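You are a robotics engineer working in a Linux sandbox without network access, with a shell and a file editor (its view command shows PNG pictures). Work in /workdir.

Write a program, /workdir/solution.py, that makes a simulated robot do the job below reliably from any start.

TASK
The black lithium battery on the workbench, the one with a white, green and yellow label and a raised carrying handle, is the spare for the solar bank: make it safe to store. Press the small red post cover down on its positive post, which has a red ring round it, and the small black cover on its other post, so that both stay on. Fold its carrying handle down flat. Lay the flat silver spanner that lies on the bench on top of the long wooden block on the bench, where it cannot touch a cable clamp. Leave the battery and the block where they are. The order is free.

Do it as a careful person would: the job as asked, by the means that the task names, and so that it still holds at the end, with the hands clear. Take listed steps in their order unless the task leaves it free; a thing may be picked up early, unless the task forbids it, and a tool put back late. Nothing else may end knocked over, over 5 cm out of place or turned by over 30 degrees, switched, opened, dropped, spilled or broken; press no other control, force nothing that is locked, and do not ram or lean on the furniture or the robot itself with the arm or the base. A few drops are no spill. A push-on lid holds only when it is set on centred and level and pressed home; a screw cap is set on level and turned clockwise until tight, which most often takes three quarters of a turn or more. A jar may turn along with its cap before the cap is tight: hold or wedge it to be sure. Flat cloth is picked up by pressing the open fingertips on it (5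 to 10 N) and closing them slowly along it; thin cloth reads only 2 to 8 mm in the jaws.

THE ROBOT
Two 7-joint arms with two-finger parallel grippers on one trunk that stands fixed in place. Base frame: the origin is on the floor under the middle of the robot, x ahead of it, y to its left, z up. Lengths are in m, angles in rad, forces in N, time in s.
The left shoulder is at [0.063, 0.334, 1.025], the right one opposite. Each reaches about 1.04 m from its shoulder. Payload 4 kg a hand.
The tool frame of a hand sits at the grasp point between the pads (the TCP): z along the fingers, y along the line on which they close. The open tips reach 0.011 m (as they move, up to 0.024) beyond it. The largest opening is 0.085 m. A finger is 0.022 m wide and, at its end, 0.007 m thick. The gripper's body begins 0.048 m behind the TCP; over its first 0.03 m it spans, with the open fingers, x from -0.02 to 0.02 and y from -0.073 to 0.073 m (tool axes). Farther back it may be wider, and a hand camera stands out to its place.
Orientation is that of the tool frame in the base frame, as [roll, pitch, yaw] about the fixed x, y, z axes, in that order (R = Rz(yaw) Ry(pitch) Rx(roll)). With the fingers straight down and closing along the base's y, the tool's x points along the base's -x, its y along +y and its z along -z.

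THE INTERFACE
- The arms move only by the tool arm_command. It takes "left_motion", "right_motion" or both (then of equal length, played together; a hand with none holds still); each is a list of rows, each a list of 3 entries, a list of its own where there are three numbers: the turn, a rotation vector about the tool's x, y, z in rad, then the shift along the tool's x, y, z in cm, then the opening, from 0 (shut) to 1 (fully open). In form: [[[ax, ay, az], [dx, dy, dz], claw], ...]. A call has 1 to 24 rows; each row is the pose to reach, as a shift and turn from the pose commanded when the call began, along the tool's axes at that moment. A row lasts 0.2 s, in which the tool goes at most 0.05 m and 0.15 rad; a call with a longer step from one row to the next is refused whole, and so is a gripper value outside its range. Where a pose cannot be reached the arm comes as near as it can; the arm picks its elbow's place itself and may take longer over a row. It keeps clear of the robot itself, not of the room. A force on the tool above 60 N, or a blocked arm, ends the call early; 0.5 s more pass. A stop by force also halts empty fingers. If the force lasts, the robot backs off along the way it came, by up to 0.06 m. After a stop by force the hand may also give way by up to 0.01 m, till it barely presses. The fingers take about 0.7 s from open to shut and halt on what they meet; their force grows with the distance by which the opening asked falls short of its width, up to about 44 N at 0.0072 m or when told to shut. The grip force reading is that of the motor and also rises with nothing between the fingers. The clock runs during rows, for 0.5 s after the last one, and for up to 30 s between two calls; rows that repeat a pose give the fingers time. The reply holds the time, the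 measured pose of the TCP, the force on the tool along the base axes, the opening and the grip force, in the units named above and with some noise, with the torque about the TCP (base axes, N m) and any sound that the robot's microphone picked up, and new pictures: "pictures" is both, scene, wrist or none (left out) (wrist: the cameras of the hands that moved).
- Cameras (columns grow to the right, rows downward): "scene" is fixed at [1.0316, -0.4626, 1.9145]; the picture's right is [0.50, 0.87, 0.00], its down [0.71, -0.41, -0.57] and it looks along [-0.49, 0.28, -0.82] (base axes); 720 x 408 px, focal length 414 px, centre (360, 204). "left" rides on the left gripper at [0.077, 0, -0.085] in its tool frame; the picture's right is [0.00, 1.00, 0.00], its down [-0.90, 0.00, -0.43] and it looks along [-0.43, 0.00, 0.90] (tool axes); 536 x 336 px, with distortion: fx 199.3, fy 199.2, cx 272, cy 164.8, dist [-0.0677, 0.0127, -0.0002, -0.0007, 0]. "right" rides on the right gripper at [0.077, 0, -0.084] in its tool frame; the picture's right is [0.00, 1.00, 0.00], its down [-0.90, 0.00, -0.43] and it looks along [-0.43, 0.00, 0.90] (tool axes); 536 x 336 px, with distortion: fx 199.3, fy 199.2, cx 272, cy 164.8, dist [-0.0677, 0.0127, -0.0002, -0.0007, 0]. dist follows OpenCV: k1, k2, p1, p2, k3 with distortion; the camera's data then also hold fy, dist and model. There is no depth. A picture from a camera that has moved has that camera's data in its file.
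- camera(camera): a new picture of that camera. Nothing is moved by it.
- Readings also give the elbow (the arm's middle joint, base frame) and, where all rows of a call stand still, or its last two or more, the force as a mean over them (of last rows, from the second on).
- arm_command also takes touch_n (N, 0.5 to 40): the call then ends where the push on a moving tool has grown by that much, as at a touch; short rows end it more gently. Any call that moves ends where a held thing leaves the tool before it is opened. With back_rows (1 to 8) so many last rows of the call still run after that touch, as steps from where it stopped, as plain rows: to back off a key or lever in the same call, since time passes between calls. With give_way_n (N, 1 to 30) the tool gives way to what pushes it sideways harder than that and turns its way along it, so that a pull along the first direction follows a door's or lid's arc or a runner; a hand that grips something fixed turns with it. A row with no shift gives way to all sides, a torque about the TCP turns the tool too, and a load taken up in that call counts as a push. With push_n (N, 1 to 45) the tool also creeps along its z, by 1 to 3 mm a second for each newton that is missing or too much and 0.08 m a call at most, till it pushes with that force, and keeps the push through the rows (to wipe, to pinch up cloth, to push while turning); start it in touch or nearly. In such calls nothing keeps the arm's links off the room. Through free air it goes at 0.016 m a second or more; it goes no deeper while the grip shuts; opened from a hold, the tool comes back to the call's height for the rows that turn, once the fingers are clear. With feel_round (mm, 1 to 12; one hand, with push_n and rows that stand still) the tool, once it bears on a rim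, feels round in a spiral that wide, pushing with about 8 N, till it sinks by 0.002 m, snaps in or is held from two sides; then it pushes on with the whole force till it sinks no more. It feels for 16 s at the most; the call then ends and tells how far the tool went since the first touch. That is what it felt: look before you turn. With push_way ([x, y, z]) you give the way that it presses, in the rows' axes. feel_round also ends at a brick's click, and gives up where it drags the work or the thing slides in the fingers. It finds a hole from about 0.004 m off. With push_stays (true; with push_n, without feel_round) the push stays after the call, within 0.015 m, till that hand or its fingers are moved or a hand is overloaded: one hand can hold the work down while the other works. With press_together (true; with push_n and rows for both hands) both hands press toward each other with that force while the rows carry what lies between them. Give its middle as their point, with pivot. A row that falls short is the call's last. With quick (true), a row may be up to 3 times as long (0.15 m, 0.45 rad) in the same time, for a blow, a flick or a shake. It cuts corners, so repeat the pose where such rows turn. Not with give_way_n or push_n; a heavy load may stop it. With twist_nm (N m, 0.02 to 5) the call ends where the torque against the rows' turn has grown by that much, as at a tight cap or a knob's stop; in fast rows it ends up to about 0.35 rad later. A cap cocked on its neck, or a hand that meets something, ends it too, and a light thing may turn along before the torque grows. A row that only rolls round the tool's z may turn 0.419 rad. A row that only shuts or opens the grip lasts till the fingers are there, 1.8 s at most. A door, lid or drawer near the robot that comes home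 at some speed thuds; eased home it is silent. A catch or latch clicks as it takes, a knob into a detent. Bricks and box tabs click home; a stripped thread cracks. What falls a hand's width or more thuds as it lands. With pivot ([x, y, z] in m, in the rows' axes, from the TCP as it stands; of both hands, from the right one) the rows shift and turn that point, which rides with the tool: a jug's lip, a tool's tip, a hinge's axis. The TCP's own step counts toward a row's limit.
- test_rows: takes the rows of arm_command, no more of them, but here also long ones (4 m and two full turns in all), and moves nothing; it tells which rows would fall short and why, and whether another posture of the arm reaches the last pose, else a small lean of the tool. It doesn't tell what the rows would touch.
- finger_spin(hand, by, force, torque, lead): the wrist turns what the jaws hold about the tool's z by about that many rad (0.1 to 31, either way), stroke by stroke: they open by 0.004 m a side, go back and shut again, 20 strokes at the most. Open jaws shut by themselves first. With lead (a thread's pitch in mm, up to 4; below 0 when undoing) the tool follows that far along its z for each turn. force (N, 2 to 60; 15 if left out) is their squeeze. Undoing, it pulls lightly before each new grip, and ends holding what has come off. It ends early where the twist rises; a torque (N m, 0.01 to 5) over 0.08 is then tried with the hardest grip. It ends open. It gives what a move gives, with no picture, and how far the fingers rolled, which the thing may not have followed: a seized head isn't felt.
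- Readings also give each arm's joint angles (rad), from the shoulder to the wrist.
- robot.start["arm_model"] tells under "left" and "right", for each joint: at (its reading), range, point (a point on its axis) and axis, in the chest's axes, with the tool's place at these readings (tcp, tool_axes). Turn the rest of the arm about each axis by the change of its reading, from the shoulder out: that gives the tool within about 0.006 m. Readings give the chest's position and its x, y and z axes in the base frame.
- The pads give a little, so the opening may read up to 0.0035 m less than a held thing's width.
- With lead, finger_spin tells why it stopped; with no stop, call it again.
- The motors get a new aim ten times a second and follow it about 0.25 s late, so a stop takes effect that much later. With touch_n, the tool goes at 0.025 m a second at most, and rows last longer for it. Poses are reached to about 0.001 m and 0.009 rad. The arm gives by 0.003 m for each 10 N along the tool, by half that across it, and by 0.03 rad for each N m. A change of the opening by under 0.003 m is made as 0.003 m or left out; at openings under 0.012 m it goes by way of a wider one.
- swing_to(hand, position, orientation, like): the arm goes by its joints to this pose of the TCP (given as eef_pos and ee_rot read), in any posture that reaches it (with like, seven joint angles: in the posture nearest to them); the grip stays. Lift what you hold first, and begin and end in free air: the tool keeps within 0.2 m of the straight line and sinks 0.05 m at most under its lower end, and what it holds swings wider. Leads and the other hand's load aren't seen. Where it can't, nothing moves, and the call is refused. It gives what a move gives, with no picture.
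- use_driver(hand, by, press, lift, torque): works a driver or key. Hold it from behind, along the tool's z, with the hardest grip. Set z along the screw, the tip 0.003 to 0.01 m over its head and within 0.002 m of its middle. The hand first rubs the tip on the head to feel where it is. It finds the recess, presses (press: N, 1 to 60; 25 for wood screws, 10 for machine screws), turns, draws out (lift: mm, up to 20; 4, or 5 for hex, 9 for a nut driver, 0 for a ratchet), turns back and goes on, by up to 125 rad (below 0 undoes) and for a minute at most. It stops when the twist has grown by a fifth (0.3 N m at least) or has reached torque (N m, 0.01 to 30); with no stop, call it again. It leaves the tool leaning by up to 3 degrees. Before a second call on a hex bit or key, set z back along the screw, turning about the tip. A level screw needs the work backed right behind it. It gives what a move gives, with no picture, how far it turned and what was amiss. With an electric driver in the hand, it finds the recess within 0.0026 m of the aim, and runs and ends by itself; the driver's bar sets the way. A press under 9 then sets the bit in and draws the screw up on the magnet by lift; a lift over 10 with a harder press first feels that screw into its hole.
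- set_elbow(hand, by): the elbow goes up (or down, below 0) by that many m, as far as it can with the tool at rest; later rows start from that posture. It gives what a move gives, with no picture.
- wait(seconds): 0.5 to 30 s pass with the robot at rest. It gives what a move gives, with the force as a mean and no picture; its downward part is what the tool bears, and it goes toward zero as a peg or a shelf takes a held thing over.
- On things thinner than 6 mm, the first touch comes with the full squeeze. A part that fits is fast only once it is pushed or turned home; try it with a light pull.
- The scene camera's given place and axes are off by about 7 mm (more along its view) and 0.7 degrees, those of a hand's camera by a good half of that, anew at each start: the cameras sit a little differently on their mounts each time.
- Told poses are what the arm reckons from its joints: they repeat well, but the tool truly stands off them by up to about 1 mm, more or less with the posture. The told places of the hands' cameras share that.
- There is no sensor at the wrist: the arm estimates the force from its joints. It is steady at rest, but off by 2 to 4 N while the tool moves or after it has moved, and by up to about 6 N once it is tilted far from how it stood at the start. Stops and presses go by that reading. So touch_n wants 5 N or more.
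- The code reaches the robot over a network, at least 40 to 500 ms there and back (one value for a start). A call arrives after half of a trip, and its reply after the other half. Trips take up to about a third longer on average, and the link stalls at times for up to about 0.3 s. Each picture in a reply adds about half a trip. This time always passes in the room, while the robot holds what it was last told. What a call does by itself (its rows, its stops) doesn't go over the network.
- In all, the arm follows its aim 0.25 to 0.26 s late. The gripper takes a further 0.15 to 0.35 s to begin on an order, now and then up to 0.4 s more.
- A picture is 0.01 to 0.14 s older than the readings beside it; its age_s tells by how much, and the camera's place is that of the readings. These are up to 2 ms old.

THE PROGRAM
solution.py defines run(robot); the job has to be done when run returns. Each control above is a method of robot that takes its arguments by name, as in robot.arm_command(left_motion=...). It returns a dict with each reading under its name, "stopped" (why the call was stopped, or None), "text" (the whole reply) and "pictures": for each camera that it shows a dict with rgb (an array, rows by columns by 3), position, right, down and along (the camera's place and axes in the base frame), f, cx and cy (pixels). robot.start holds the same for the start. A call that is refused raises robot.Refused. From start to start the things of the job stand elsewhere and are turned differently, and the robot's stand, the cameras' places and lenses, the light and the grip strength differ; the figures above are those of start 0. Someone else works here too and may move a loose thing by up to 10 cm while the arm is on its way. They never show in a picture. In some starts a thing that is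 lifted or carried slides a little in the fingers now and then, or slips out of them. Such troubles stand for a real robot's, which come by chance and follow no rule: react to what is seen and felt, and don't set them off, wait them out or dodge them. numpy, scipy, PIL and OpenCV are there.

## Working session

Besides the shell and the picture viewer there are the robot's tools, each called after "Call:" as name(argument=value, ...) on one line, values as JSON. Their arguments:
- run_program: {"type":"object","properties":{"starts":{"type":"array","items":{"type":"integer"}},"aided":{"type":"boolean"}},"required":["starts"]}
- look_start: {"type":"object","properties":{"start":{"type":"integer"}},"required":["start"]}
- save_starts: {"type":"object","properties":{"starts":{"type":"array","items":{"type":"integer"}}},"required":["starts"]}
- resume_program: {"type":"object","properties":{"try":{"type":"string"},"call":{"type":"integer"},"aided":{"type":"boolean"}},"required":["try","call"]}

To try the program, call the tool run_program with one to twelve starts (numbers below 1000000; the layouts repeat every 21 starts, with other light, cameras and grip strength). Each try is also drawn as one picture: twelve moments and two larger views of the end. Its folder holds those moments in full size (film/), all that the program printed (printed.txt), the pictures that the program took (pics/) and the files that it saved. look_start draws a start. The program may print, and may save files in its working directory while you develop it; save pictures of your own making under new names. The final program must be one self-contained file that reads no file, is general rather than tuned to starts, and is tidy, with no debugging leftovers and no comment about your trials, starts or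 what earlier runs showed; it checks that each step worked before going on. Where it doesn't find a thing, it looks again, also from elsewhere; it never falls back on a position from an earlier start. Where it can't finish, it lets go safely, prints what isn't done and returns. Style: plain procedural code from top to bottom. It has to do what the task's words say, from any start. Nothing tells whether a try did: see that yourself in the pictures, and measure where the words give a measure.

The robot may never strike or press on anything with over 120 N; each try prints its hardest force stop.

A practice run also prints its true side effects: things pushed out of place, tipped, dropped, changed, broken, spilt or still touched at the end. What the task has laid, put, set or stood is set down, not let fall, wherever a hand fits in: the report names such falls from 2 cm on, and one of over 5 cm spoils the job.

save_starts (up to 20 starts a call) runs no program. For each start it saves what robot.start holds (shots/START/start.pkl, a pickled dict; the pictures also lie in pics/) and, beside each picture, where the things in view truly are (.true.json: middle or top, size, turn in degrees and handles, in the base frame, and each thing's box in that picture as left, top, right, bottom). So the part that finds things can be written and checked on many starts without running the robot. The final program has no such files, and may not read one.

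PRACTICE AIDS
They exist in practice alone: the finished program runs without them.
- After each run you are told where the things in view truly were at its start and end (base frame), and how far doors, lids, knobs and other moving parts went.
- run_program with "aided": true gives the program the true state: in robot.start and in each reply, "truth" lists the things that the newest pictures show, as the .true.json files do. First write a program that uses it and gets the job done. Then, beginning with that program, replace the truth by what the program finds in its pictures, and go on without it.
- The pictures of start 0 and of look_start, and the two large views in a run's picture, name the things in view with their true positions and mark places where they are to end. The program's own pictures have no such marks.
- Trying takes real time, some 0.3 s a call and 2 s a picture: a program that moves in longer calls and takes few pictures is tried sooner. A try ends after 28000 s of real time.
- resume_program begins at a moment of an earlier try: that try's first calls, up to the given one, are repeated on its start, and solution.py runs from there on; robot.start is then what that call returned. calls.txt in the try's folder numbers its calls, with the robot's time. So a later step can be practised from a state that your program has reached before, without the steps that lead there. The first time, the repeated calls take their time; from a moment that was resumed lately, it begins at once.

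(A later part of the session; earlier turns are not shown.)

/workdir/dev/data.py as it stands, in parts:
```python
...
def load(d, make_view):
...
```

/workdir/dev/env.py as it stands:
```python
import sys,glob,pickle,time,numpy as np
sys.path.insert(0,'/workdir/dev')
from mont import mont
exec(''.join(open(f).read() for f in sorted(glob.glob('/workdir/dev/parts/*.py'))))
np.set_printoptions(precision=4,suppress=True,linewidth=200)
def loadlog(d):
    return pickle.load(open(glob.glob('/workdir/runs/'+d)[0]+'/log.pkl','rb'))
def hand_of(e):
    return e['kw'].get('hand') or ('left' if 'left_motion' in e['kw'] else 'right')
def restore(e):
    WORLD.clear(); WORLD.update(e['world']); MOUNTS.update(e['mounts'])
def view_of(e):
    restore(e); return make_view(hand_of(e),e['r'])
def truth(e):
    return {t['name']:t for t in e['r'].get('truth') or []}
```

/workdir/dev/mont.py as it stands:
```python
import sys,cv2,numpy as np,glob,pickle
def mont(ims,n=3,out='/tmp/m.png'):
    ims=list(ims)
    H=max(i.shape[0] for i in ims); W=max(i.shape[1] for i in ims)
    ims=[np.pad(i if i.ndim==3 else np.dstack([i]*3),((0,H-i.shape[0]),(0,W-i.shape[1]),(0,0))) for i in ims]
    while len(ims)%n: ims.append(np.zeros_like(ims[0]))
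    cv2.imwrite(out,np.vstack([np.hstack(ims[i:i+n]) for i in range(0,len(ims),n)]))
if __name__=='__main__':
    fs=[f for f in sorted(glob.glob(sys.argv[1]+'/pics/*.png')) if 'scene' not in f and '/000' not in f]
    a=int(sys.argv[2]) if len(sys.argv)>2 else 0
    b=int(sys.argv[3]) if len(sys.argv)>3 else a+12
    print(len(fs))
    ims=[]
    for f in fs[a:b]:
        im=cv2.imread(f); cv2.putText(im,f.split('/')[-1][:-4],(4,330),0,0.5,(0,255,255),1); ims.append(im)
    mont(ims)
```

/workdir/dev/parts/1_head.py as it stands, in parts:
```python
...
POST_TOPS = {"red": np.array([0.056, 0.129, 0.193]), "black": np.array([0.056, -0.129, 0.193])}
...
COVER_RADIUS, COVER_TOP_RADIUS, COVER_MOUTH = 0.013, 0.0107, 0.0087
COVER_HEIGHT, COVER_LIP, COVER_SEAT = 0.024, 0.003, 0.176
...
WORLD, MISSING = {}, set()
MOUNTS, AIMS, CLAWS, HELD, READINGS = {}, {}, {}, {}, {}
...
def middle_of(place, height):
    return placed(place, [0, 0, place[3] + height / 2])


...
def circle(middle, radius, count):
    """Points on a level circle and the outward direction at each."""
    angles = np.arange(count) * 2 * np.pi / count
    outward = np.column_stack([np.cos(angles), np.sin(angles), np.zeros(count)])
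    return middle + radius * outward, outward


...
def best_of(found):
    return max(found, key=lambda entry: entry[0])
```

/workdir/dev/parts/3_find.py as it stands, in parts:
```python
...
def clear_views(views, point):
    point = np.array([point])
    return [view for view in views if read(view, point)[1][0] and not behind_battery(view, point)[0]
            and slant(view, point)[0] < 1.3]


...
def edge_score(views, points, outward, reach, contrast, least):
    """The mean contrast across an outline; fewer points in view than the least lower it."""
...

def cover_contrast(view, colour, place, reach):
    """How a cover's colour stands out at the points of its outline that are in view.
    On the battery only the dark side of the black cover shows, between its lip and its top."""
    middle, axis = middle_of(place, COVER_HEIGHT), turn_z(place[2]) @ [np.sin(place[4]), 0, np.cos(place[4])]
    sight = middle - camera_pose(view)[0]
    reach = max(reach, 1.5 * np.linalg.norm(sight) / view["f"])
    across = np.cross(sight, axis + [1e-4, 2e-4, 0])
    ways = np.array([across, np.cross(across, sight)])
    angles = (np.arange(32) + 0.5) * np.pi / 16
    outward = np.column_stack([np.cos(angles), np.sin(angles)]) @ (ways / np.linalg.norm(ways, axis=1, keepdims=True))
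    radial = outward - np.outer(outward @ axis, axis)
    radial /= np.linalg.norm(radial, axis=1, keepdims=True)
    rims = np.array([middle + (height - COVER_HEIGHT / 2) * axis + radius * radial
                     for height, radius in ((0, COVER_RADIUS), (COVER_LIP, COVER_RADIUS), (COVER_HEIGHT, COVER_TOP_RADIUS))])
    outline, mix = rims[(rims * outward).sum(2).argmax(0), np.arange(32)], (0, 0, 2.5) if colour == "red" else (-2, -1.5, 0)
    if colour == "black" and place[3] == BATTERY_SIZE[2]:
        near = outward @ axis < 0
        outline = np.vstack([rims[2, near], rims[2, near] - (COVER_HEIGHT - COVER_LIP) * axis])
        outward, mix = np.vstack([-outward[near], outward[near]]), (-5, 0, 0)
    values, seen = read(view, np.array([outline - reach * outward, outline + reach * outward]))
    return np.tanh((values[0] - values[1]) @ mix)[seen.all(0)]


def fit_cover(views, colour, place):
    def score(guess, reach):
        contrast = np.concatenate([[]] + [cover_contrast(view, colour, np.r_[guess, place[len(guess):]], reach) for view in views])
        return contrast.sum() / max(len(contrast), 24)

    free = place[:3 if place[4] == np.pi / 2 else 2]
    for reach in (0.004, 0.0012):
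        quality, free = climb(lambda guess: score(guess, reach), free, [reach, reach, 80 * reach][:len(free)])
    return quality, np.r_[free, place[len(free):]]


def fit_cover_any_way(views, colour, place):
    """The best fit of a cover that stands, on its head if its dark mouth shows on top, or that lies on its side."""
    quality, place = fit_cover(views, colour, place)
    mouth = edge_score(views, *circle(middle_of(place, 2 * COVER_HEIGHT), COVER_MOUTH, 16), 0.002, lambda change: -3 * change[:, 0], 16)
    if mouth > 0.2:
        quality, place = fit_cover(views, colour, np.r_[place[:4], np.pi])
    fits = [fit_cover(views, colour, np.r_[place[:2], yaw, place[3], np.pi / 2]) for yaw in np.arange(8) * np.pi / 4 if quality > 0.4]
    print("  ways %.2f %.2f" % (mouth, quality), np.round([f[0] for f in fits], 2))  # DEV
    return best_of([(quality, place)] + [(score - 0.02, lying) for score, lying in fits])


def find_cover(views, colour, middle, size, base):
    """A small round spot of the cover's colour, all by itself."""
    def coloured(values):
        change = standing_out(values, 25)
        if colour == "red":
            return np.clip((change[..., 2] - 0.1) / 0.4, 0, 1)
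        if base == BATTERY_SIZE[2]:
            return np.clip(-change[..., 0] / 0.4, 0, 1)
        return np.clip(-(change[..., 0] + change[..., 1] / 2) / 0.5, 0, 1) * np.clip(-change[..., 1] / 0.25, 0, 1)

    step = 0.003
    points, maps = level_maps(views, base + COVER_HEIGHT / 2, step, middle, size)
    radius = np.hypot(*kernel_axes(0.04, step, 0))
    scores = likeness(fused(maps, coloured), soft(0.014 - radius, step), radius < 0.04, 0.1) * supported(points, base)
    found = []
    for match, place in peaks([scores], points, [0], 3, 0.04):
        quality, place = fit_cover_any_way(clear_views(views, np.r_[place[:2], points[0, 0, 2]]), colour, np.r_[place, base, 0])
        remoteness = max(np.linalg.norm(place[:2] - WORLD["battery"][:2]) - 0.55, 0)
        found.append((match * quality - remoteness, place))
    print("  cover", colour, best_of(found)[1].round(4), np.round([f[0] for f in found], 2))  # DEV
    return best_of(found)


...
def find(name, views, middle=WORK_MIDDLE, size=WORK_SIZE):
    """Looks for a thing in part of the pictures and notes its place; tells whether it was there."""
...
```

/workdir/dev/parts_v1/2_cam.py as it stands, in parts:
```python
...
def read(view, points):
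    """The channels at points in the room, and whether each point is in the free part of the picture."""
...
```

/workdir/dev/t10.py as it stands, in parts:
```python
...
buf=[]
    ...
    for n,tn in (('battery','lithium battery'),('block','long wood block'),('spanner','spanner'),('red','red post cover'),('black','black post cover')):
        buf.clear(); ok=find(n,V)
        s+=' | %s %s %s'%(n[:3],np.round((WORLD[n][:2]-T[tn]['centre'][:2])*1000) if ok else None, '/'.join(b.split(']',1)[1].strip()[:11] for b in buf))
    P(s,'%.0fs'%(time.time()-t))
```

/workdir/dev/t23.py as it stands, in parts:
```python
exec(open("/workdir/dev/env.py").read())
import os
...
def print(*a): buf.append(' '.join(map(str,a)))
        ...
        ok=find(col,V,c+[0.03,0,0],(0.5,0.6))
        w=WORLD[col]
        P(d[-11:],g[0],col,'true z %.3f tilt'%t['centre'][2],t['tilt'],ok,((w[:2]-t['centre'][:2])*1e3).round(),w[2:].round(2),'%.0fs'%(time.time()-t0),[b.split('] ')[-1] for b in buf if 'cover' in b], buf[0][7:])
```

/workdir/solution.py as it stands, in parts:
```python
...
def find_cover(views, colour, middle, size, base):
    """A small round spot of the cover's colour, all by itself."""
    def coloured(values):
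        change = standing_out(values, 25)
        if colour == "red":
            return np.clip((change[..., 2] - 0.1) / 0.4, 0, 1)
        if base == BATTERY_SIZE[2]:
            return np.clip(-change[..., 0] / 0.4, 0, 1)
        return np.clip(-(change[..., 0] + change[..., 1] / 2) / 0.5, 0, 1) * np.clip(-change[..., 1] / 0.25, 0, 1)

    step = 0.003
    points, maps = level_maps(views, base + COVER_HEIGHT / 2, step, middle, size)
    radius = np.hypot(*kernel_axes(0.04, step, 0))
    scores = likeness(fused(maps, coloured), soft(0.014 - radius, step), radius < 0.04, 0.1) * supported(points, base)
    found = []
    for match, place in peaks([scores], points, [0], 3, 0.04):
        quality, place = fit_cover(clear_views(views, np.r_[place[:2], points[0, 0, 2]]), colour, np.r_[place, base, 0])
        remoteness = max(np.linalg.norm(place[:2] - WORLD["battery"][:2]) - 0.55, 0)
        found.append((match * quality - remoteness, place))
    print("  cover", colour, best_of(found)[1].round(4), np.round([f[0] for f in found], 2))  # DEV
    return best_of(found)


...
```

```bash
cd /workdir/dev; cat > t24.py <<'E'
exec(open("/workdir/dev/env.py").read())
import os
S=[]
for d in sorted(glob.glob('/workdir/runs/012*')+glob.glob('/workdir/runs/011*')):
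    L=loadlog(os.path.basename(d))['log']
    G=[];key=None
    for i,e in enumerate(L):
        if e['call']=='arm_command' and e['kw'].get('pictures') and 'move_spanner' not in e['stack']:
            fn=e['stack'][3]
            if fn not in ('look_round','pick_up','survey','_run') or e['r'][hand_of(e)+'_opening']<0.04: key=None; continue
            if fn!=key or len(G[-1][1])=={'look_round':4,'pick_up':2,'survey':10,'_run':1}[fn]: G.append((fn,[]))
            G[-1][1].append(i); key=fn
    for fn,g in G:
        V=[view_of(L[i]) for i in g]
        if fn=='survey': restore(L[g[-1]+1])
        T={}
        for i in g: T.update(truth(L[i]))
        c=np.mean([v['tcp'] for v in V],0)
        C=[(k,t) for k,t in T.items() if 'cover' in k]
        if not C: continue
        if fn!='survey': C=[min(C,key=lambda kt:np.linalg.norm(np.array(kt[1]['centre'])[:2]-c[:2]))]
        for k,t in C: S.append(dict(run=d[-11:],fn=fn,i=g[0],V=clear_views(V,t['centre']),world=dict(WORLD),mounts=dict(MOUNTS),col=k.split()[0],t=t))
pickle.dump(S,open('/tmp/sets.pkl','wb')); print(len(S))
E
python3 t24.py; cat > t25.py <<'E'
exec(open("/workdir/dev/env.py").read())
import collections
S=pickle.load(open('/tmp/sets.pkl','rb'))
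src=open('parts/3_find.py').read()
src=src[src.index('def cover_contrast'):src.index('def fit_cover_any_way')]
variants={'base':[], '1px':[('1.5 * np.linalg.norm(sight)','1.0 * np.linalg.norm(sight)'),('0.0012','0.0008')],
 '1px soft':[('1.5 * np.linalg.norm(sight)','1.0 * np.linalg.norm(sight)'),('0.0012','0.0008'),('np.tanh((values[0] - values[1]) @ mix)','2*np.tanh((values[0] - values[1]) @ mix/2)')],
 }
for name in sys.argv[1:]:
    s=src
    for a,b in variants[name]: assert a in s; s=s.replace(a,b)
    exec(s); R=collections.defaultdict(list)
    for o in S:
        WORLD.update(o['world']); MOUNTS.update(o['mounts'])
        if o['t']['tilt']>135: continue
        q,p=fit_cover(o['V'],o['col'],np.r_[o['t']['centre'][:2],0,0,0])
        l=max(fit_cover(o['V'],o['col'],np.r_[p[:2],y,0,np.pi/2])[0] for y in np.arange(8)*np.pi/4)
        R[o['fn'],o['t']['tilt']>45].append((round(l/q,2),round(q,2)))
    print(name)
    for k,v in sorted(R.items()): print(' ',k,' '.join('%.2f'%x[0] for x in sorted(v)),'| q min %.2f'%min(x[1] for x in v))
E
(python3 t25.py base '1px' >/tmp/a0 & python3 t25.py '1px soft' > /tmp/a1; wait); cat /tmp/a0 /tmp/a1
```

```text
58
base
  ('_run', True) 1.02 1.04 1.06 1.12 1.21 1.22 1.29 1.39 | q min 0.62
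  ('look_round', False) 0.75 0.78 0.79 | q min 0.76
  ('look_round', True) 1.02 1.02 1.05 1.10 | q min 0.82
  ('pick_up', False) 0.57 0.68 0.70 0.74 0.75 0.75 0.75 0.77 0.81 0.82 0.83 0.84 0.85 0.95 0.96 0.96 0.98 0.98 1.14 | q min 0.62
  ('pick_up', True) 1.05 1.15 | q min 0.74
  ('survey', False) 0.83 0.84 0.87 0.88 0.88 0.88 0.89 0.92 0.93 0.93 0.93 0.94 0.95 0.95 0.95 0.96 | q min 0.84
1px
  ('_run', True) 0.97 1.06 1.11 1.19 1.28 1.30 1.40 1.56 | q min 0.47
  ('look_round', False) 0.64 0.67 0.70 | q min 0.67
  ('look_round', True) 1.04 1.05 1.10 1.16 | q min 0.68
  ('pick_up', False) 0.56 0.63 0.63 0.65 0.66 0.67 0.67 0.71 0.72 0.72 0.73 0.76 0.77 0.90 0.90 0.90 0.91 0.95 1.07 | q min 0.57
  ('pick_up', True) 1.13 1.25 | q min 0.60
  ('survey', False) 0.74 0.76 0.76 0.77 0.77 0.78 0.83 0.86 0.87 0.88 0.88 0.88 0.89 0.89 0.89 0.91 | q min 0.75
1px soft
  ('_run', True) 0.93 1.03 1.20 1.24 1.30 1.33 1.42 1.55 | q min 0.57
  ('look_round', False) 0.61 0.64 0.64 | q min 0.81
  ('look_round', True) 1.05 1.07 1.12 1.19 | q min 0.83
  ('pick_up', False) 0.58 0.58 0.59 0.60 0.61 0.64 0.64 0.67 0.68 0.69 0.71 0.72 0.74 0.86 0.86 0.87 0.87 0.92 1.05 | q min 0.71
  ('pick_up', True) 1.21 1.29 | q min 0.73
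  ('survey', False) 0.67 0.67 0.68 0.69 0.72 0.72 0.81 0.81 0.81 0.81 0.82 0.82 0.83 0.85 0.85 0.91 | q min 0.94
```

```bash
cd /workdir/dev; python3 - <<'E'
p='parts/3_find.py'; s=open(p).read()
s=s.replace('1.5 * np.linalg.norm(sight) / view["f"]','np.linalg.norm(sight) / view["f"]').replace("for reach in (0.004, 0.0012):","for reach in (0.004, 0.0008):")
s=s.replace('(0, 0, 2.5) if colour == "red" else (-2, -1.5, 0)','(0, 0, 1.25) if colour == "red" else (-1, -0.75, 0)').replace("(-5, 0, 0)","(-2.5, 0, 0)")
s=s.replace("return np.tanh((values[0] - values[1]) @ mix)[seen.all(0)]","return 2 * np.tanh((values[0] - values[1]) @ mix)[seen.all(0)]")
s=s.replace("[(score - 0.02, lying) for score, lying in fits]","fits")
open(p,'w').write(s)
E
python3 t23.py '012*' '011*' | cut -c1-150;  (python3 t10.py 0 > /tmp/a0 & sed 's/^for d in SURV.*/for d in SURV[1::2]:/' t10.py > /tmp/t10b.py; python3 /tmp/t10b.py 1 > /tmp/a1; wait); sed -i "s#'/'.join(b.split(']',1)\[1\].strip()\[:11\] for b in buf)#'/'.join(b.split(']',1)[1].strip()[:17] for b in buf if 'ways' not in b)+str(WORLD[n][4:])#" t10.py; (python3 t10.py 0 > /tmp/a0 & python3 t10.py 1 > /tmp/a1; wait); cat /tmp/a0 /tmp/a1 | sed 's/  */ /g; s/\.\]/]/g; s/0\.\([0-9]\)/.\1/g; s/.*| red/red/' | cut -c1-260
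```

```text
012_start22 55 black true z 0.832 tilt 91 True [ 1. -0.] [2.64 0.   1.57] 4s ['[0.89 0.39 0.35]', '[0. 0. 0.]', '[0.61 0.72 0.16]'] 0.02 0.91 [0.8  0.
012_start22 95 red true z 0.832 tilt 91 True [0. 0.] [3.49 0.   1.57] 2s ['[0.93 0.37 0.13]', '[-0.07 -0.1  -0.08]', '[0.15 0.04 0.05]'] -0.05 1.03 [0
012_start24 50 black true z 0.832 tilt 91 True [-1.  2.] [3.31 0.   1.57] 3s ['[0.82 0.36 0.22]', '[-0.  0. -0.]', '[0.21 0.59 0.49]'] 0.07 0.83 [0.83
012_start24 88 black true z 0.832 tilt 180 True [-1.  1.] [0.   0.   3.14] 2s ['[0.65 0.23 0.31]', '[-0.  0.  0.]', '[0.24 0.14 0.15]'] 0.65 0.90 [0.6
012_start24 125 red true z 0.832 tilt 91 True [-1.  0.] [3.48 0.   1.57] 2s ['[0.87 0.34 0.15]', '[-0.01  0.    0.  ]', '[0.04 0.02 0.02]'] -0.08 0.95
012_start24 161 red true z 0.832 tilt 180 True [-2. -0.] [0.   0.   3.14] 2s ['[0.78 0.23 0.15]', '[-0.02 -0.01 -0.07]', '[0.05 0.01 0.01]'] 0.96 0.95
011_start23 113 black true z 0.832 tilt 0 True [ -50. -297.] [0.02 0.19 1.57] 4s ['[0.64 0.1  0.26]', '[0. 0. 0.]', '[0.19 0.32 0.73]'] -0.03 0.84 [0.
011_start23 130 black true z 0.832 tilt 0 True [0. 0.] [0. 0. 0.] 3s ['[0.61 0.32 0.22]', '[-0. -0.  0.]', '[0.57 0.22 0.15]'] 0.01 0.81 [0.48 0.51 0.
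011_start33 78 black true z 0.832 tilt 0 True [-1. -0.] [0. 0. 0.] 4s ['[0.85 0.2  0.32]', '[ 0.  0. -0.]', '[0.52 0.09 0.37]'] -0.19 1.00 [0.58 0.6  
red [0. 1] [1.12 .39 .4 ]/[ 0. -.15 -.1/[.06 .04 .04][0] | bla [-2. -0] [.86 .15 .46]/[-.14 -.14 .0/[.1 .34 .23][3.142] 26s
red [0. 0] [1.01 .35 .35]/[0. 0. 0]/[.03 .03 .02][0] | bla [1. 0] [.82 .42 .51]/[ 0. -.04 0. /[.08 .15 .08][0] 21s
red [-1. -1] [1.08 .39 .38]/[-.22 -.16 -.0/[.03 .03 .03][0] | bla [ 0. -2] [1.01 .45 .55]/[-.13 -.17 -.1/[.11 .11 .11][0] 21s
red [ 1. -0] [1.02 .37 .38]/[-.03 -.09 -.1/[.03 .02 .02][0] | bla [-1. -0] [ .81 .41 -.0/[-.14 -.14 -.1/[.14 .13 .31][3.142] 22s
red [-1. -0] [.95 .33 .34]/[-.01 -.11 -.0/[.03 .02 .01][0] | bla [-2. 0] [.8 .51 .42]/[-.12 -.14 -.1/[.17 .19 .13][0] 22s
red [-1. 0] [.98 .36 .35]/[-.02 -.08 -.1/[.05 .03 .02][0] | bla [-1. 0] [.73 .42 .45]/[ .02 -.14 -.1/[.24 .11 .22][0] 23s
red [-2. -0] [.91 .32 .37]/[-.2 -.17 -.1/[.02 .01 .04][0] | bla [-1. -0] [.91 .55 .43]/[-.02 -.15 -.1/[.31 .37 .11][0] 23s
red [0. 1] [.97 .38 .34]/[-.17 -.23 -.1/[.02 .02 .02][0] | bla [1. 1] [.96 .42 .4 ]/[-.21 -.22 -.2/[.25 .2 .34][0] 24s
red [-0. 0] [1.07 .36 .34]/[-.2 -.18 -.0/[.02 .03 .01][0] | bla [1. 0] [.7 .43 .53]/[-.17 -.15 -.0/[.19 .12 .14][3.142] 22s
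red [ 0. -1] [1.11 .39 .39]/[ 0. -.06 -.0/[.03 .03 .04][0] | bla [ 1. -0] [.99 .46 .19]/[ .03 .02 -.0/[.13 .13 .3 ][0] 21s
red [-0. -1] [1.02 .36 .37]/[ 0. 0. -.0/[.04 .03 .03][0] | bla [ 0. -1] [.96 .43 .49]/[.02 .02 .01]/[.17 .19 .02][0] 20s
red [-1. -0] [1.11 .39 .39]/[-.01 -.11 -.0/[.03 .05 .02][0] | bla [-2. 1] [ .82 .46 -.3/[-0. -.03 -.0/[.38 .16 .13][3.142] 22s
red [-1. 0] [1.03 .38 .35]/[-.15 -.09 0. /[.02 .02 .02][0] | bla [-1. 2] [.7 .39 .53]/[-.17 -.18 -.1/[.12 .18 .28][3.142] 22s
red [-0. 1] [1.1 .38 .38]/[-.2 -.17 -.2/[.07 .07 .05][0] | bla [-2. 2] [.83 .46 .35]/[-.17 -.17 -.1/[.19 .1 .1 ][3.142] 21s
red [-1. -0] [1.04 .37 .37]/[-0. -.14 -.1/[.03 .02 .01][0] | bla [-0. -1] [.75 .48 .38]/[-.12 -.05 -.1/[.14 .18 .43][0] 24s
red [ 0. -1] [.95 .38 .34]/[-.26 -.23 -.2/[.05 .01 .04][0] | bla [ 1. -1] [.78 .39 .69]/[-.23 -.24 -.3/[.18 .15 .46][0] 23s
red [0. 1] [1.03 .36 .38]/[0. 0. 0]/[.06 .05 .04][0] | bla [-1. -0] [.88 .42 .12]/[.01 0. .01]/[.16 .15 .31][3.142] 23s
red [-1. -1] [1.06 .38 .38]/[ 0. -.13 -.0/[.04 .02 .02][0] | bla [-1. -2] [.77 .41 .45]/[ .01 -.19 -.0/[.2 .12 .13][3.142] 22s
red [ 0. -0] [1.02 .36 .38]/[-.04 -.12 -.0/[.05 .04 .05][0] | bla [ 1. -1] [1.05 .22 .42]/[-.13 -.14 -.1/[.19 .3 .17][0] 23s
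red [-1. -0] [.99 .45 .41]/[-.17 -.08 -.0/[.03 .01 .01][0] | bla [ 0. -4] [.93 .62 .67]/[-.17 -.18 -.0/[.15 .81 .14][3.142] 21s
red [ 1. -0] [1.07 .41 .35]/[-.22 -.17 -.1/[.02 .03 .03][0] | bla [ 1. -0] [.82 .51 .58]/[-.22 -.24 -.1/[.21 .17 .17][0] 22s
```

```bash
cd /workdir/dev; python3 - <<'E'
p='parts/3_find.py'; s=open(p).read()
s=s.replace("quality, place = fit_cover_any_way(clear_views(","quality, place = fit_cover(clear_views(")
a=s.index('def fit_cover_any_way'); b=s.index('def find_cover')
s=s[:a]+'''def cover_posture(views, colour, place):
    """The place of a cover with its tilt: it stands, on its head if its dark mouth shows on top, or it lies on its side."""
    views = clear_views(views, middle_of(place, COVER_HEIGHT))
    mix = (-3, 0, 0) if colour == "red" else (-3, 4, 0)
    mouth = edge_score(views, *circle(middle_of(place, 2 * COVER_HEIGHT), COVER_MOUTH, 16), 0.002, lambda change: change @ mix, 16)
    ways = [(0, np.pi * (mouth > 0.25))] + [(yaw, np.pi / 2) for yaw in np.arange(8) * np.pi / 4]
    fits = [fit_cover(views, colour, np.r_[place[:2], yaw, place[3], tilt]) for yaw, tilt in ways]
    print("  ways %.2f" % mouth, np.round([f[0] for f in fits], 2))  # DEV
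    return best_of(fits)[1]


'''+s[b:]
open(p,'w').write(s)
s=open('t23.py').read()
s=s.replace("w=WORLD[col]","w=cover_posture(V,col,WORLD[col])").replace("buf[0][7:]","buf[-1][7:28]")
open('t23.py','w').write(s)
s=open('t10.py').read()
s=s.replace("buf.clear(); ok=find(n,V)","buf.clear(); ok=find(n,V)\n        if n in POST_TOPS: w=cover_posture(V,n,WORLD[n]); s+=' <%.1f %s>'%(w[4],buf[-1][7:12])").replace("+str(WORLD[n][4:])","")
open('t10.py','w').write(s)
E
python3 t23.py '012*' '011*' | cut -c1-190;  (python3 t10.py 0 > /tmp/a0 & python3 t10.py 1 > /tmp/a1; wait); cat /tmp/a0 /tmp/a1 | sed 's/  */ /g; s/\.\]/]/g; s/0\.\([0-9]\)/.\1/g; s/^[^<]*</</' | cut -c1-260
```

```text
012_start22 55 black true z 0.832 tilt 91 True [ 1. -0.] [2.64 0.   1.57] 1s ['[0.79 0.34 0.24]', '[0. 0. 0.]', '[0.29 0.72 0.09]'] -0.40 [0.91 0.8  0.87
012_start22 95 red true z 0.832 tilt 91 True [0. 0.] [3.49 0.   1.57] 1s ['[0.89 0.28 0.13]', '[-0.07 -0.1  -0.08]', '[0.15 0.04 0.06]'] -0.05 [1.03 0.92 0.92
012_start24 50 black true z 0.832 tilt 91 True [-1.  2.] [3.31 0.   1.57] 1s ['[0.69 0.31 0.22]', '[-0.  0. -0.]', '[0.21 0.59 0.11]'] -0.29 [0.83 0.83 0.83
012_start24 88 black true z 0.832 tilt 180 True [-1.  1.] [0.   0.   3.14] 1s ['[0.61 0.23 0.3 ]', '[-0.  0.  0.]', '[0.24 0.14 0.15]'] 0.81 [0.9  0.6  0.62 
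012_start24 125 red true z 0.832 tilt 91 True [-1.  0.] [3.48 0.   1.57] 1s ['[0.82 0.24 0.15]', '[-0.01  0.    0.  ]', '[0.04 0.02 0.02]'] -0.08 [0.95 0.88 0.88
012_start24 161 red true z 0.832 tilt 180 True [-2. -0.] [0.   0.   3.14] 1s ['[0.61 0.23 0.15]', '[-0.02 -0.01 -0.07]', '[0.05 0.01 0.01]'] 0.96 [0.95 0.63 0.65 
011_start23 113 black true z 0.832 tilt 0 True [0. 0.] [0. 0. 0.] 1s ['[0.64 0.1  0.22]', '[0. 0. 0.]', '[0.19 0.2  0.41]'] -0.43 [0.84 0.49 0.49
011_start23 130 black true z 0.832 tilt 0 True [0. 0.] [0. 0. 0.] 1s ['[0.61 0.3  0.18]', '[-0. -0.  0.]', '[0.24 0.22 0.15]'] -0.40 [0.81 0.48 0.51
011_start33 78 black true z 0.832 tilt 0 True [-1. -0.] [0. 0. 0.] 1s ['[0.85 0.2  0.27]', '[ 0.  0. -0.]', '[0.38 0.09 0.28]'] -0.66 [1.   0.58 0.6 
<.0 -.01> | red [0. 1] [1.12 .3 .32]/[ 0. -.15 -.1/[.06 .04 .04] <.0 -.10> | bla [-0. 1] [.99 .15 .38]/[-.14 -.14 .0/[.1 .25 .19] 17s
<.0 .09 > | red [0. 0] [1.01 .29 .3 ]/[0. 0. 0]/[.03 .03 .02] <.0 -.22> | bla [1. 0] [.82 .34 .31]/[ 0. -.04 0. /[.08 .15 .08] 16s
<.0 .13 > | red [-1. -1] [1.08 .33 .31]/[-.22 -.16 -.0/[.03 .03 .03] <.0 -.32> | bla [ 0. -2] [1.01 .34 .31]/[-.13 -.17 -.1/[.11 .11 .11] 17s
<.0 .07 > | red [ 1. -0] [1.02 .3 .31]/[-.03 -.09 -.1/[.03 .02 .02] <.0 -.05> | bla [1. 1] [ .95 .34 -.0/[-.14 -.14 -.1/[.14 .13 .28] 16s
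<.0 -.04> | red [-1. -0] [.95 .3 .32]/[-.01 -.11 -.0/[.03 .02 .01] <.0 -.21> | bla [-2. 0] [.8 .3 .33]/[-.12 -.14 -.1/[.17 .19 .13] 17s
<.0 -.03> | red [-1. 0] [.98 .32 .33]/[-.02 -.08 -.1/[.05 .03 .02] <.0 -.60> | bla [-1. 0] [.73 .27 .35]/[ .02 -.14 -.1/[.31 .11 .3 ] 17s
<.0 -.01> | red [-2. -0] [.91 .25 .34]/[-.2 -.17 -.1/[.02 .01 .04] <.0 -.60> | bla [-1. -0] [.91 .51 .31]/[-.02 -.15 -.1/[.25 .26 .11] 18s
<.0 .06 > | red [0. 1] [.97 .35 .31]/[-.17 -.23 -.1/[.02 .02 .02] <.0 -.19> | bla [1. 1] [.96 .33 .23]/[-.21 -.22 -.2/[.25 .2 .3 ] 20s
<.0 .16 > | red [-0. 0] [1.07 .3 .29]/[-.2 -.18 -.0/[.02 .03 .01] <.0 -.08> | bla [1. 0] [.86 .34 .31]/[-.17 -.15 -.0/[.19 .12 .14] 18s
<.0 .05 > | red [ 0. -1] [1.11 .32 .29]/[ 0. -.06 -.0/[.03 .03 .04] <.0 -.34> | bla [ 1. -0] [.99 .36 .2 ]/[ .03 .02 -.0/[.13 .13 .29] 16s
<.0 .04 > | red [-0. -1] [1.02 .3 .3 ]/[ 0. 0. -.0/[.05 .03 .03] <.0 -.34> | bla [ 0. -1] [.96 .36 .34]/[.02 .02 .01]/[.17 .19 .02] 16s
<.0 .14 > | red [-1. -0] [1.11 .29 .34]/[-.01 -.11 -.0/[.03 .05 .02] <.0 -.29> | bla [-0. 0] [ .97 .36 -.3/[-0. -.03 -.0/[.38 .16 .13] 16s
<.0 .17 > | red [-1. 0] [1.03 .32 .29]/[-.15 -.09 0. /[.02 .02 .02] <.0 -.14> | bla [-0. 1] [.86 .31 .42]/[-.17 -.18 -.1/[.12 .18 .2 ] 16s
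<.0 .10 > | red [-0. 1] [1.1 .33 .29]/[-.2 -.17 -.2/[.07 .07 .05] <.0 -.22> | bla [-1. 1] [.99 .37 .25]/[-.17 -.18 -.1/[.19 .1 .1 ] 16s
<.0 -.01> | red [-1. -0] [1.04 .35 .32]/[-0. -.14 -.1/[.03 .02 .01] <.0 -.49> | bla [-0. -1] [.75 .34 .23]/[-.12 -.05 -.1/[.14 .18 .37] 18s
<.0 .15 > | red [ 0. -1] [.95 .36 .31]/[-.26 -.23 -.2/[.05 .01 .04] <.0 -.65> | bla [ 1. -1] [.78 .34 .42]/[-.23 -.24 -.3/[.18 .19 .39] 16s
<.0 .05 > | red [0. 1] [1.03 .29 .31]/[0. 0. 0]/[.06 .05 .04] <.0 -.11> | bla [0. 0] [1.03 .35 .12]/[.01 0. .01]/[.16 .15 .24] 17s
<.0 .04 > | red [-1. -1] [1.06 .32 .28]/[ 0. -.13 -.0/[.01 .02 .02] <.0 -.20> | bla [-0. -2] [.9 .25 .36]/[ .01 -.19 -.0/[.2 .12 .2 ] 19s
<.0 .08 > | red [ 0. -0] [1.02 .29 .3 ]/[-.04 -.12 -.0/[.05 .04 .05] <.0 -.20> | bla [ 1. -1] [1.05 .18 .34]/[-.13 -.14 -.1/[.19 .21 .17] 19s
<.0 -.02> | red [-1. -0] [.99 .37 .37]/[-.17 -.08 -.0/[.03 .01 .01] <.0 .16 > | bla [-0. -2] [1.02 .56 .49]/[-.17 -.18 -.0/[.15 .68 .14] 16s
<.0 .12 > | red [ 1. -0] [1.07 .36 .31]/[-.22 -.17 -.1/[.02 .03 .03] <.0 -.42> | bla [ 1. -0] [.82 .37 .36]/[-.22 -.24 -.1/[.21 .17 .17] 17s
```

```bash
cd /workdir && ls dev dev/parts && wc -l dev/parts/* && cat dev/build.py && cat dev/parts/1_head.py dev/parts/2_cam.py
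```

```text
dev:
base.py
build.py
cal.pkl
data.py
det.py
env.py
exp1.py
mont.py
o.sh
parts
parts_v1
show.py
survey.py
t1.py
t10.py
t11.py
t12.py
t13.py
t14.py
t15.py
t16.py
t17.py
t18.py
t19.py
t2.py
t20.py
t21.py
t22.py
t23.py
t24.py
t25.py
t3.py
t4.py
t5.py
t6.py
t7.py
t8.py
t9.py
vis.py
wrap.py

dev/parts:
1_head.py
2_cam.py
3_find.py
4_move.py
5_job.py
  107 dev/parts/1_head.py
  175 dev/parts/2_cam.py
  313 dev/parts/3_find.py
  245 dev/parts/4_move.py
  300 dev/parts/5_job.py
 1140 total
import sys,glob
src=''.join(open(f).read() for f in sorted(glob.glob('/workdir/dev/parts/*.py')))
if sys.argv[1]=='dev':
    src+=open('/workdir/dev/wrap.py').read()
    for f in sys.argv[2:]: src+=open('/workdir/dev/'+f).read()
else:
    src=''.join(l for l in src.splitlines(True) if not l.rstrip().endswith('# DEV'))
compile(src,'solution.py','exec')
open('/workdir/solution.py','w').write(src)
print(len(src.splitlines()),'lines')
"""Makes the spare battery safe to store: handle flat, spanner on the block, both post covers on.

A place is (x, y, yaw) on the bench, and heights count from the bench top. A loose thing's place goes on with
the height of what it lies on and its tilt from upright; a tilted cover has its closed end toward its yaw.
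A pose of a hand is (x, y, z, yaw, lean): at yaw 0 its camera is on the far side,
and a positive lean points the fingers toward the camera's side.
"""
import cv2
import numpy as np
from scipy.optimize import minimize
from scipy.spatial.transform import Rotation

# The things, each in its own frame.
BATTERY_SIZE = np.array([0.174, 0.342, 0.190])
POST_TOPS = {"red": np.array([0.056, 0.129, 0.193]), "black": np.array([0.056, -0.129, 0.193])}
DISPLAY_MIDDLE, DISPLAY_SIZE, BUTTON_CLEARANCE = np.array([0.049, -0.012, 0.190]), (0.019, 0.048), 0.007
HANDLE_PIVOT, HANDLE_LENGTH, HANDLE_SPAN, HANDLE_RADIUS = np.array([-0.012, 0, 0.196]), 0.052, 0.15, 0.006
COVER_RADIUS, COVER_TOP_RADIUS, COVER_MOUTH = 0.013, 0.0107, 0.0087
COVER_HEIGHT, COVER_LIP, COVER_SEAT = 0.024, 0.003, 0.176
SPANNER_LENGTH, SPANNER_WIDTH, SPANNER_HEIGHT = 0.173, 0.013, 0.006
BLOCK_SIZE, LEANING = np.array([0.200, 0.089, 0.038]), 0.016
BOXES = {"battery": BATTERY_SIZE, "block": BLOCK_SIZE}
WIDTHS = {"spanner": SPANNER_WIDTH, "red": 2 * COVER_RADIUS, "black": 2 * COVER_RADIUS}
HEIGHTS = {"spanner": SPANNER_HEIGHT, "red": COVER_HEIGHT, "black": COVER_HEIGHT}
LEAST_SCORES = {"battery": 0.45, "block": 0.55, "spanner": 0.75, "red": 0.55, "black": 0.55}
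WORK_MIDDLE, WORK_SIZE = (0.55, 0.0), (0.7, 1.8)
ATTEMPTS = 10

# The robot. Its hand is modelled by balls (x, y, z, radius) in the tool frame.
SIDES = {"left": 1, "right": -1}
SHOULDERS = {hand: np.array([0.063, side * 0.334, 1.025]) for hand, side in SIDES.items()}
ARM_SPAN, WRIST_TO_TCP, WRIST_TURN, REST_HEIGHT = 0.715, 0.31, 2.4, 1.2
LEANS = np.array([0, 0.15, 0.3, 0.45, 0.6, 0.75, 0.9, -0.15, -0.3, -0.4])
FINGER_BALLS = np.array([[0, side * y, z, r] for side in (-1, 1) for y, z, r in ((0.026, 0.012, 0.013), (0.034, -0.02, 0.016))])
BODY_BALLS = np.array([[0, -0.052, -0.06, 0.02], [0, 0.052, -0.06, 0.02], [0, 0, -0.09, 0.04], [-0.03, 0, -0.085, 0.027],
                       [0, 0, -0.13, 0.042], [0, 0, -0.18, 0.043], [0, 0, -0.23, 0.046], [0.072, 0, -0.095, 0.026],
                       [0.055, -0.03, -0.15, 0.022], [0.055, 0.03, -0.15, 0.022]])
SPANNER_BALLS = np.array([[x, 0, 0.02, 0.015] for x in (-0.075, -0.04, 0.04, 0.075)])
UP = np.array([0, 0, 1.0, 0, 0])

# What is known so far: the last places of things and which of them have to be looked for;
# each hand's camera error, last pose and opening told and what it holds; the last readings.
WORLD, MISSING = {}, set()
MOUNTS, AIMS, CLAWS, HELD, READINGS = {}, {}, {}, {}, {}


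# ---------------------------------------------------------------- geometry

def turn_z(angle):
    c, s = np.cos(angle), np.sin(angle)
    return np.array([[c, -s, 0], [s, c, 0], [0, 0, 1.0]])


def wrapped(angle, period=2 * np.pi):
    return (angle + period / 2) % period - period / 2


def placed(place, points):
    """Points of a thing's own frame, in the base frame."""
    return np.asarray(points) @ turn_z(place[2]).T + [place[0], place[1], WORLD["bench"]]


def local(place, points):
    """Points of the base frame, in a thing's own frame."""
    return (np.asarray(points) - [place[0], place[1], WORLD["bench"]]) @ turn_z(place[2])


def middle_of(place, height):
    return placed(place, [0, 0, place[3] + height / 2])


def grid(middle, size, step, z):
    x, y = (middle[k] - size[k] / 2 + step * np.arange(round(size[k] / step) + 1) for k in (0, 1))
    return np.stack(np.broadcast_arrays(x[:, None], y[None, :], z), -1)


def circle(middle, radius, count):
    """Points on a level circle and the outward direction at each."""
    angles = np.arange(count) * 2 * np.pi / count
    outward = np.column_stack([np.cos(angles), np.sin(angles), np.zeros(count)])
    return middle + radius * outward, outward


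def rectangle(middle, size, spacing):
    """Points on a level rectangle and the outward direction at each."""
    points, outward = [], []
    for axis, other in ((0, 1), (1, 0)):
        for way in (np.eye(3)[axis], -np.eye(3)[axis]):
            for share in np.linspace(-0.42, 0.42, max(3, int(size[other] / spacing))):
                points.append(middle + way * size[axis] / 2 + share * size[other] * np.eye(3)[other])
                outward.append(way)
    return np.array(points), np.array(outward)


def climb(score, guess, steps):
    """The best (score, values) near a guess."""
    guess, steps = np.array(guess, float), np.array(steps, float)
    simplex = np.vstack([np.zeros(len(guess)), np.eye(len(guess))])
    best = minimize(lambda x: -score(guess + x * steps), simplex[0], method="Nelder-Mead",
                    options={"initial_simplex": simplex, "xatol": 0.02, "fatol": 1e-4, "maxfev": 250})
    return -best.fun, guess + best.x * steps


def best_of(found):
    return max(found, key=lambda entry: entry[0])


# ---------------------------------------------------------------- the hand cameras

def blur(image, sigma):
    return cv2.GaussianBlur(image, (0, 0), sigma)


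def tip_reach(opening):
    """How far the fingertips stand beyond the TCP."""
    return 0.0243 - 2.45 * (opening - 0.012) ** 2


def make_view(hand, reply):
    """A hand's picture with its camera's data. Its channels are log brightness, warmth (R/B) and redness (RB/GG)."""
    view = dict(reply["pictures"][hand], hand=hand, slack=np.zeros(6), tcp=np.array(reply[hand + "_eef_pos"], float),
                tool=Rotation.from_euler("xyz", reply[hand + "_ee_rot"]).as_matrix())
    view["told"] = Rotation.from_matrix(np.column_stack([view[key] for key in ("right", "down", "along")])).as_matrix()
    view["K"] = np.array([[view["f"], 0, view["cx"]], [0, view.get("fy", view["f"]), view["cy"]], [0, 0, 1.0]])
    view["dist"] = np.array(view.get("dist", np.zeros(5)), float)
    log = np.log(blur(view["rgb"].astype(np.float32), 0.6) + 10)
    view["channels"] = np.dstack([log.mean(2), log[..., 0] - log[..., 2], log[..., 0] + log[..., 2] - 2 * log[..., 1]])
    view["free"] = free_pixels(view, reply[hand + "_opening"])
    return view


def camera_pose(view):
    error = MOUNTS[view["hand"]] + view["slack"]
    return view["position"] + view["told"] @ error[:3], view["told"] @ cv2.Rodrigues(error[3:])[0]


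def project(view, points):
    origin, axes = camera_pose(view)
    seen = (np.asarray(points, float) - origin) @ axes
    depth = np.maximum(seen[..., 2], 1e-3)
    x, y = np.clip(seen[..., 0] / depth, -3, 3), np.clip(seen[..., 1] / depth, -3, 3)
    k1, k2, p1, p2, k3 = view["dist"]
    r2 = x * x + y * y
    gain = 1 + r2 * (k1 + r2 * (k2 + r2 * k3))
    u = x * gain + 2 * p1 * x * y + p2 * (r2 + 2 * x * x)
    v = y * gain + p1 * (r2 + 2 * y * y) + 2 * p2 * x * y
    return np.stack([u, v], -1) * np.diag(view["K"])[:2] + view["K"][:2, 2] - 0.5


def lens_rays(view, pixels):
    flat = cv2.undistortPointsIter(pixels.reshape(-1, 1, 2) + 0.5, view["K"], view["dist"], None, None,
                                   (cv2.TERM_CRITERIA_COUNT, 20, 0))[:, 0]
    return np.column_stack([flat, np.ones(len(flat))])


def free_pixels(view, opening):
    """The part of the picture that the hand's own fingers leave free."""
    half, tip = opening / 2, tip_reach(opening) + 0.002
    mask = np.full(view["rgb"].shape[:2], 255, np.uint8)
    for side in (-1, 1):
        finger = [(x, side * y, z) for x in (-0.013, 0.013) for y in (half - 0.002, half + 0.016) for z in (tip, tip - 0.05)]
        links = [(x, side * y, z) for x in (-0.021, 0.021)
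                 for y, z in ((half - 0.002, tip - 0.04), (half + 0.034, tip - 0.035), (0.078, -0.075), (0, -0.075))]
        for part in (finger, links):
            hide(view, mask, part)
    mask[int(project(view, view["tcp"] + view["tool"] @ [0, 0, -0.045])[1]):] = 0
    return mask


def hide(view, mask, corners):
    outline = project(view, view["tcp"] + np.array(corners) @ view["tool"].T)
    cv2.fillConvexPoly(mask, cv2.convexHull(np.round(outline).astype(np.int32)), 0)


def read(view, points):
    """The channels at points in the room, and whether each point is in the free part of the picture."""
    pixels = project(view, points).astype(np.float32)
    sheet = pixels if pixels.ndim == 3 else pixels.reshape(1, -1, 2)
    values = cv2.remap(view["channels"], sheet, None, cv2.INTER_LINEAR, borderMode=cv2.BORDER_REPLICATE)
    seen = cv2.remap(view["free"], sheet, None, cv2.INTER_LINEAR) == 255
    return values.reshape(pixels.shape[:-1] + (3,)), seen.reshape(pixels.shape[:-1])


def slant(view, points):
    sight = points - camera_pose(view)[0]
    return np.linalg.norm(sight[..., :2], axis=-1) / np.maximum(-sight[..., 2], 1e-3)


# ---------------------------------------------------------------- the bench's height and the cameras' mounts, from the wood's grain

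def grain(values, coarse):
    detail = blur(values[..., 0], 0.7) - blur(values[..., 0], coarse)
    return detail / (np.sqrt(blur(detail * detail, coarse)) + 0.015)


def find_bench_height(views):
    """The height at which the pictures agree best."""
    heights, agreement = np.arange(0.65, 0.95, 0.01), []
    for z in heights:
        maps = [read(view, grid((0.65, 0), (0.7, 1.6), 0.008, z)) for view in views]
        maps = np.array([grain(values, 3) * seen for values, seen in maps])
        agreement.append((maps.sum(0) ** 2 - (maps ** 2).sum(0)).sum())
    return heights[np.argmax(agreement)]


def bare_wood(values, seen):
    warm = seen & (values[..., 1] > 0.3)
    if warm.sum() < 50:
        return warm
    return seen & (abs(values - np.median(values[warm], 0)) < [0.6, 0.28, 0.25]).all(2)


def bench_matches(views):
    """For each pair of pictures: the rays to patches of grain that both show, and how well each patch fixes each direction."""
    step, size = 0.002, (17, 17)
    points = grid((0.65, 0), (0.7, 1.7), step, WORLD["bench"])
    maps, matches = [], []
    for view in views:
        values, seen = read(view, points)
        wood = bare_wood(values, seen & (slant(view, points) < 1.1))
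        maps.append((np.clip(128 + 50 * grain(values, 5) * seen, 0, 255).astype(np.uint8),
                     cv2.blur(wood.astype(np.float32), (23, 23)) > 0.96))
    for pair in zip(*np.triu_indices(len(views), 1)):
        (first, first_wood), (second, second_wood) = maps[pair[0]], maps[pair[1]]
        corners = cv2.goodFeaturesToTrack(first, 200, 0.05, 8, mask=(first_wood & second_wood).astype(np.uint8), blockSize=11)
        if corners is None:
            continue
        tracked = cv2.calcOpticalFlowPyrLK(first, second, corners, None, winSize=size, maxLevel=2)[0]
        spots, weights = [], []
        for p, q in zip(corners[:, 0], tracked[:, 0]):
            if np.linalg.norm(p - q) < 12:
                patch, other = cv2.getRectSubPix(first, size, p), cv2.getRectSubPix(second, size, q)
                if cv2.matchTemplate(patch, other, cv2.TM_CCOEFF_NORMED)[0, 0] > 0.75:
                    slopes = np.array(np.gradient((patch.astype(float) + other) / 2)).reshape(2, -1)
                    shape = slopes @ slopes.T
                    weights.append(np.linalg.cholesky(shape / (np.trace(shape) + 1e-6) + 1e-6 * np.eye(2)).T)
                    spots.append([points[0, 0] + [step * end[1], step * end[0], 0] for end in (p, q)])
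        if len(spots) >= 5:
            rays = [lens_rays(views[k], project(views[k], ends)) for k, ends in zip(pair, np.swapaxes(spots, 0, 1))]
            matches.append((pair, rays, np.array(weights)))
    return matches


def bench_points(view, rays):
    """Where rays meet the bench, and how that changes with the camera's pose and with the bench's height."""
    origin, axes = camera_pose(view)
    sights = rays @ axes.T
    sights *= (WORLD["bench"] - origin[2]) / sights[:, 2:]
    slopes = sights[:, :2] / sights[:, 2:]
    flatten = np.concatenate([np.tile(np.eye(2), (len(rays), 1, 1)), -slopes[..., None]], 2)
    turned = np.stack([np.cross(axis, sights) for axis in axes.T], 2)
    return (origin + sights)[:, :2], np.concatenate([flatten @ axes, flatten @ turned], 2), slopes


def calibrate(views):
    """Adjusts both mounts, the bench's height and, a little, each picture's own pose till the pictures agree on the grain."""
    WORLD["bench"] = find_bench_height(views)
    spread = np.r_[np.tile([0.003] * 3 + [0.006] * 3, 2), 1.0, np.tile([0.0005] * 3 + [0.0015] * 3, len(views))]
    for tolerance in (0.002, 0.0008, 0.0004):
        matches = bench_matches(views)
        for _ in range(5):
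            state = np.r_[MOUNTS["left"], MOUNTS["right"], 0, np.concatenate([view["slack"] for view in views])]
            normal, pull = np.diag(spread ** -2.0), -state / spread ** 2
            for pair, rays, weights in matches:
                miss, rates = 0, np.zeros((len(weights), 2, len(state)))
                for sign, k, own_rays in zip((1, -1), pair, rays):
                    spots, by_pose, by_height = bench_points(views[k], own_rays)
                    for first in (0 if views[k]["hand"] == "left" else 6, 13 + 6 * k):
                        rates[..., first:first + 6] += sign * by_pose
                    rates[..., 12] += sign * by_height
                    miss = miss + sign * spots
                miss, rates = weights @ miss[..., None], weights @ rates
                weighted = (0.3 * rates / (tolerance ** 2 + (miss ** 2).sum(1, keepdims=True))).reshape(-1, len(state))
                normal += weighted.T @ rates.reshape(-1, len(state))
                pull -= weighted.T @ miss.ravel()
            state += np.linalg.solve(normal, pull)
            MOUNTS.update(left=state[:6], right=state[6:12])
            WORLD["bench"] += state[12]
            for view, slack in zip(views, state[13:].reshape(-1, 6)):
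                view["slack"] = slack
```

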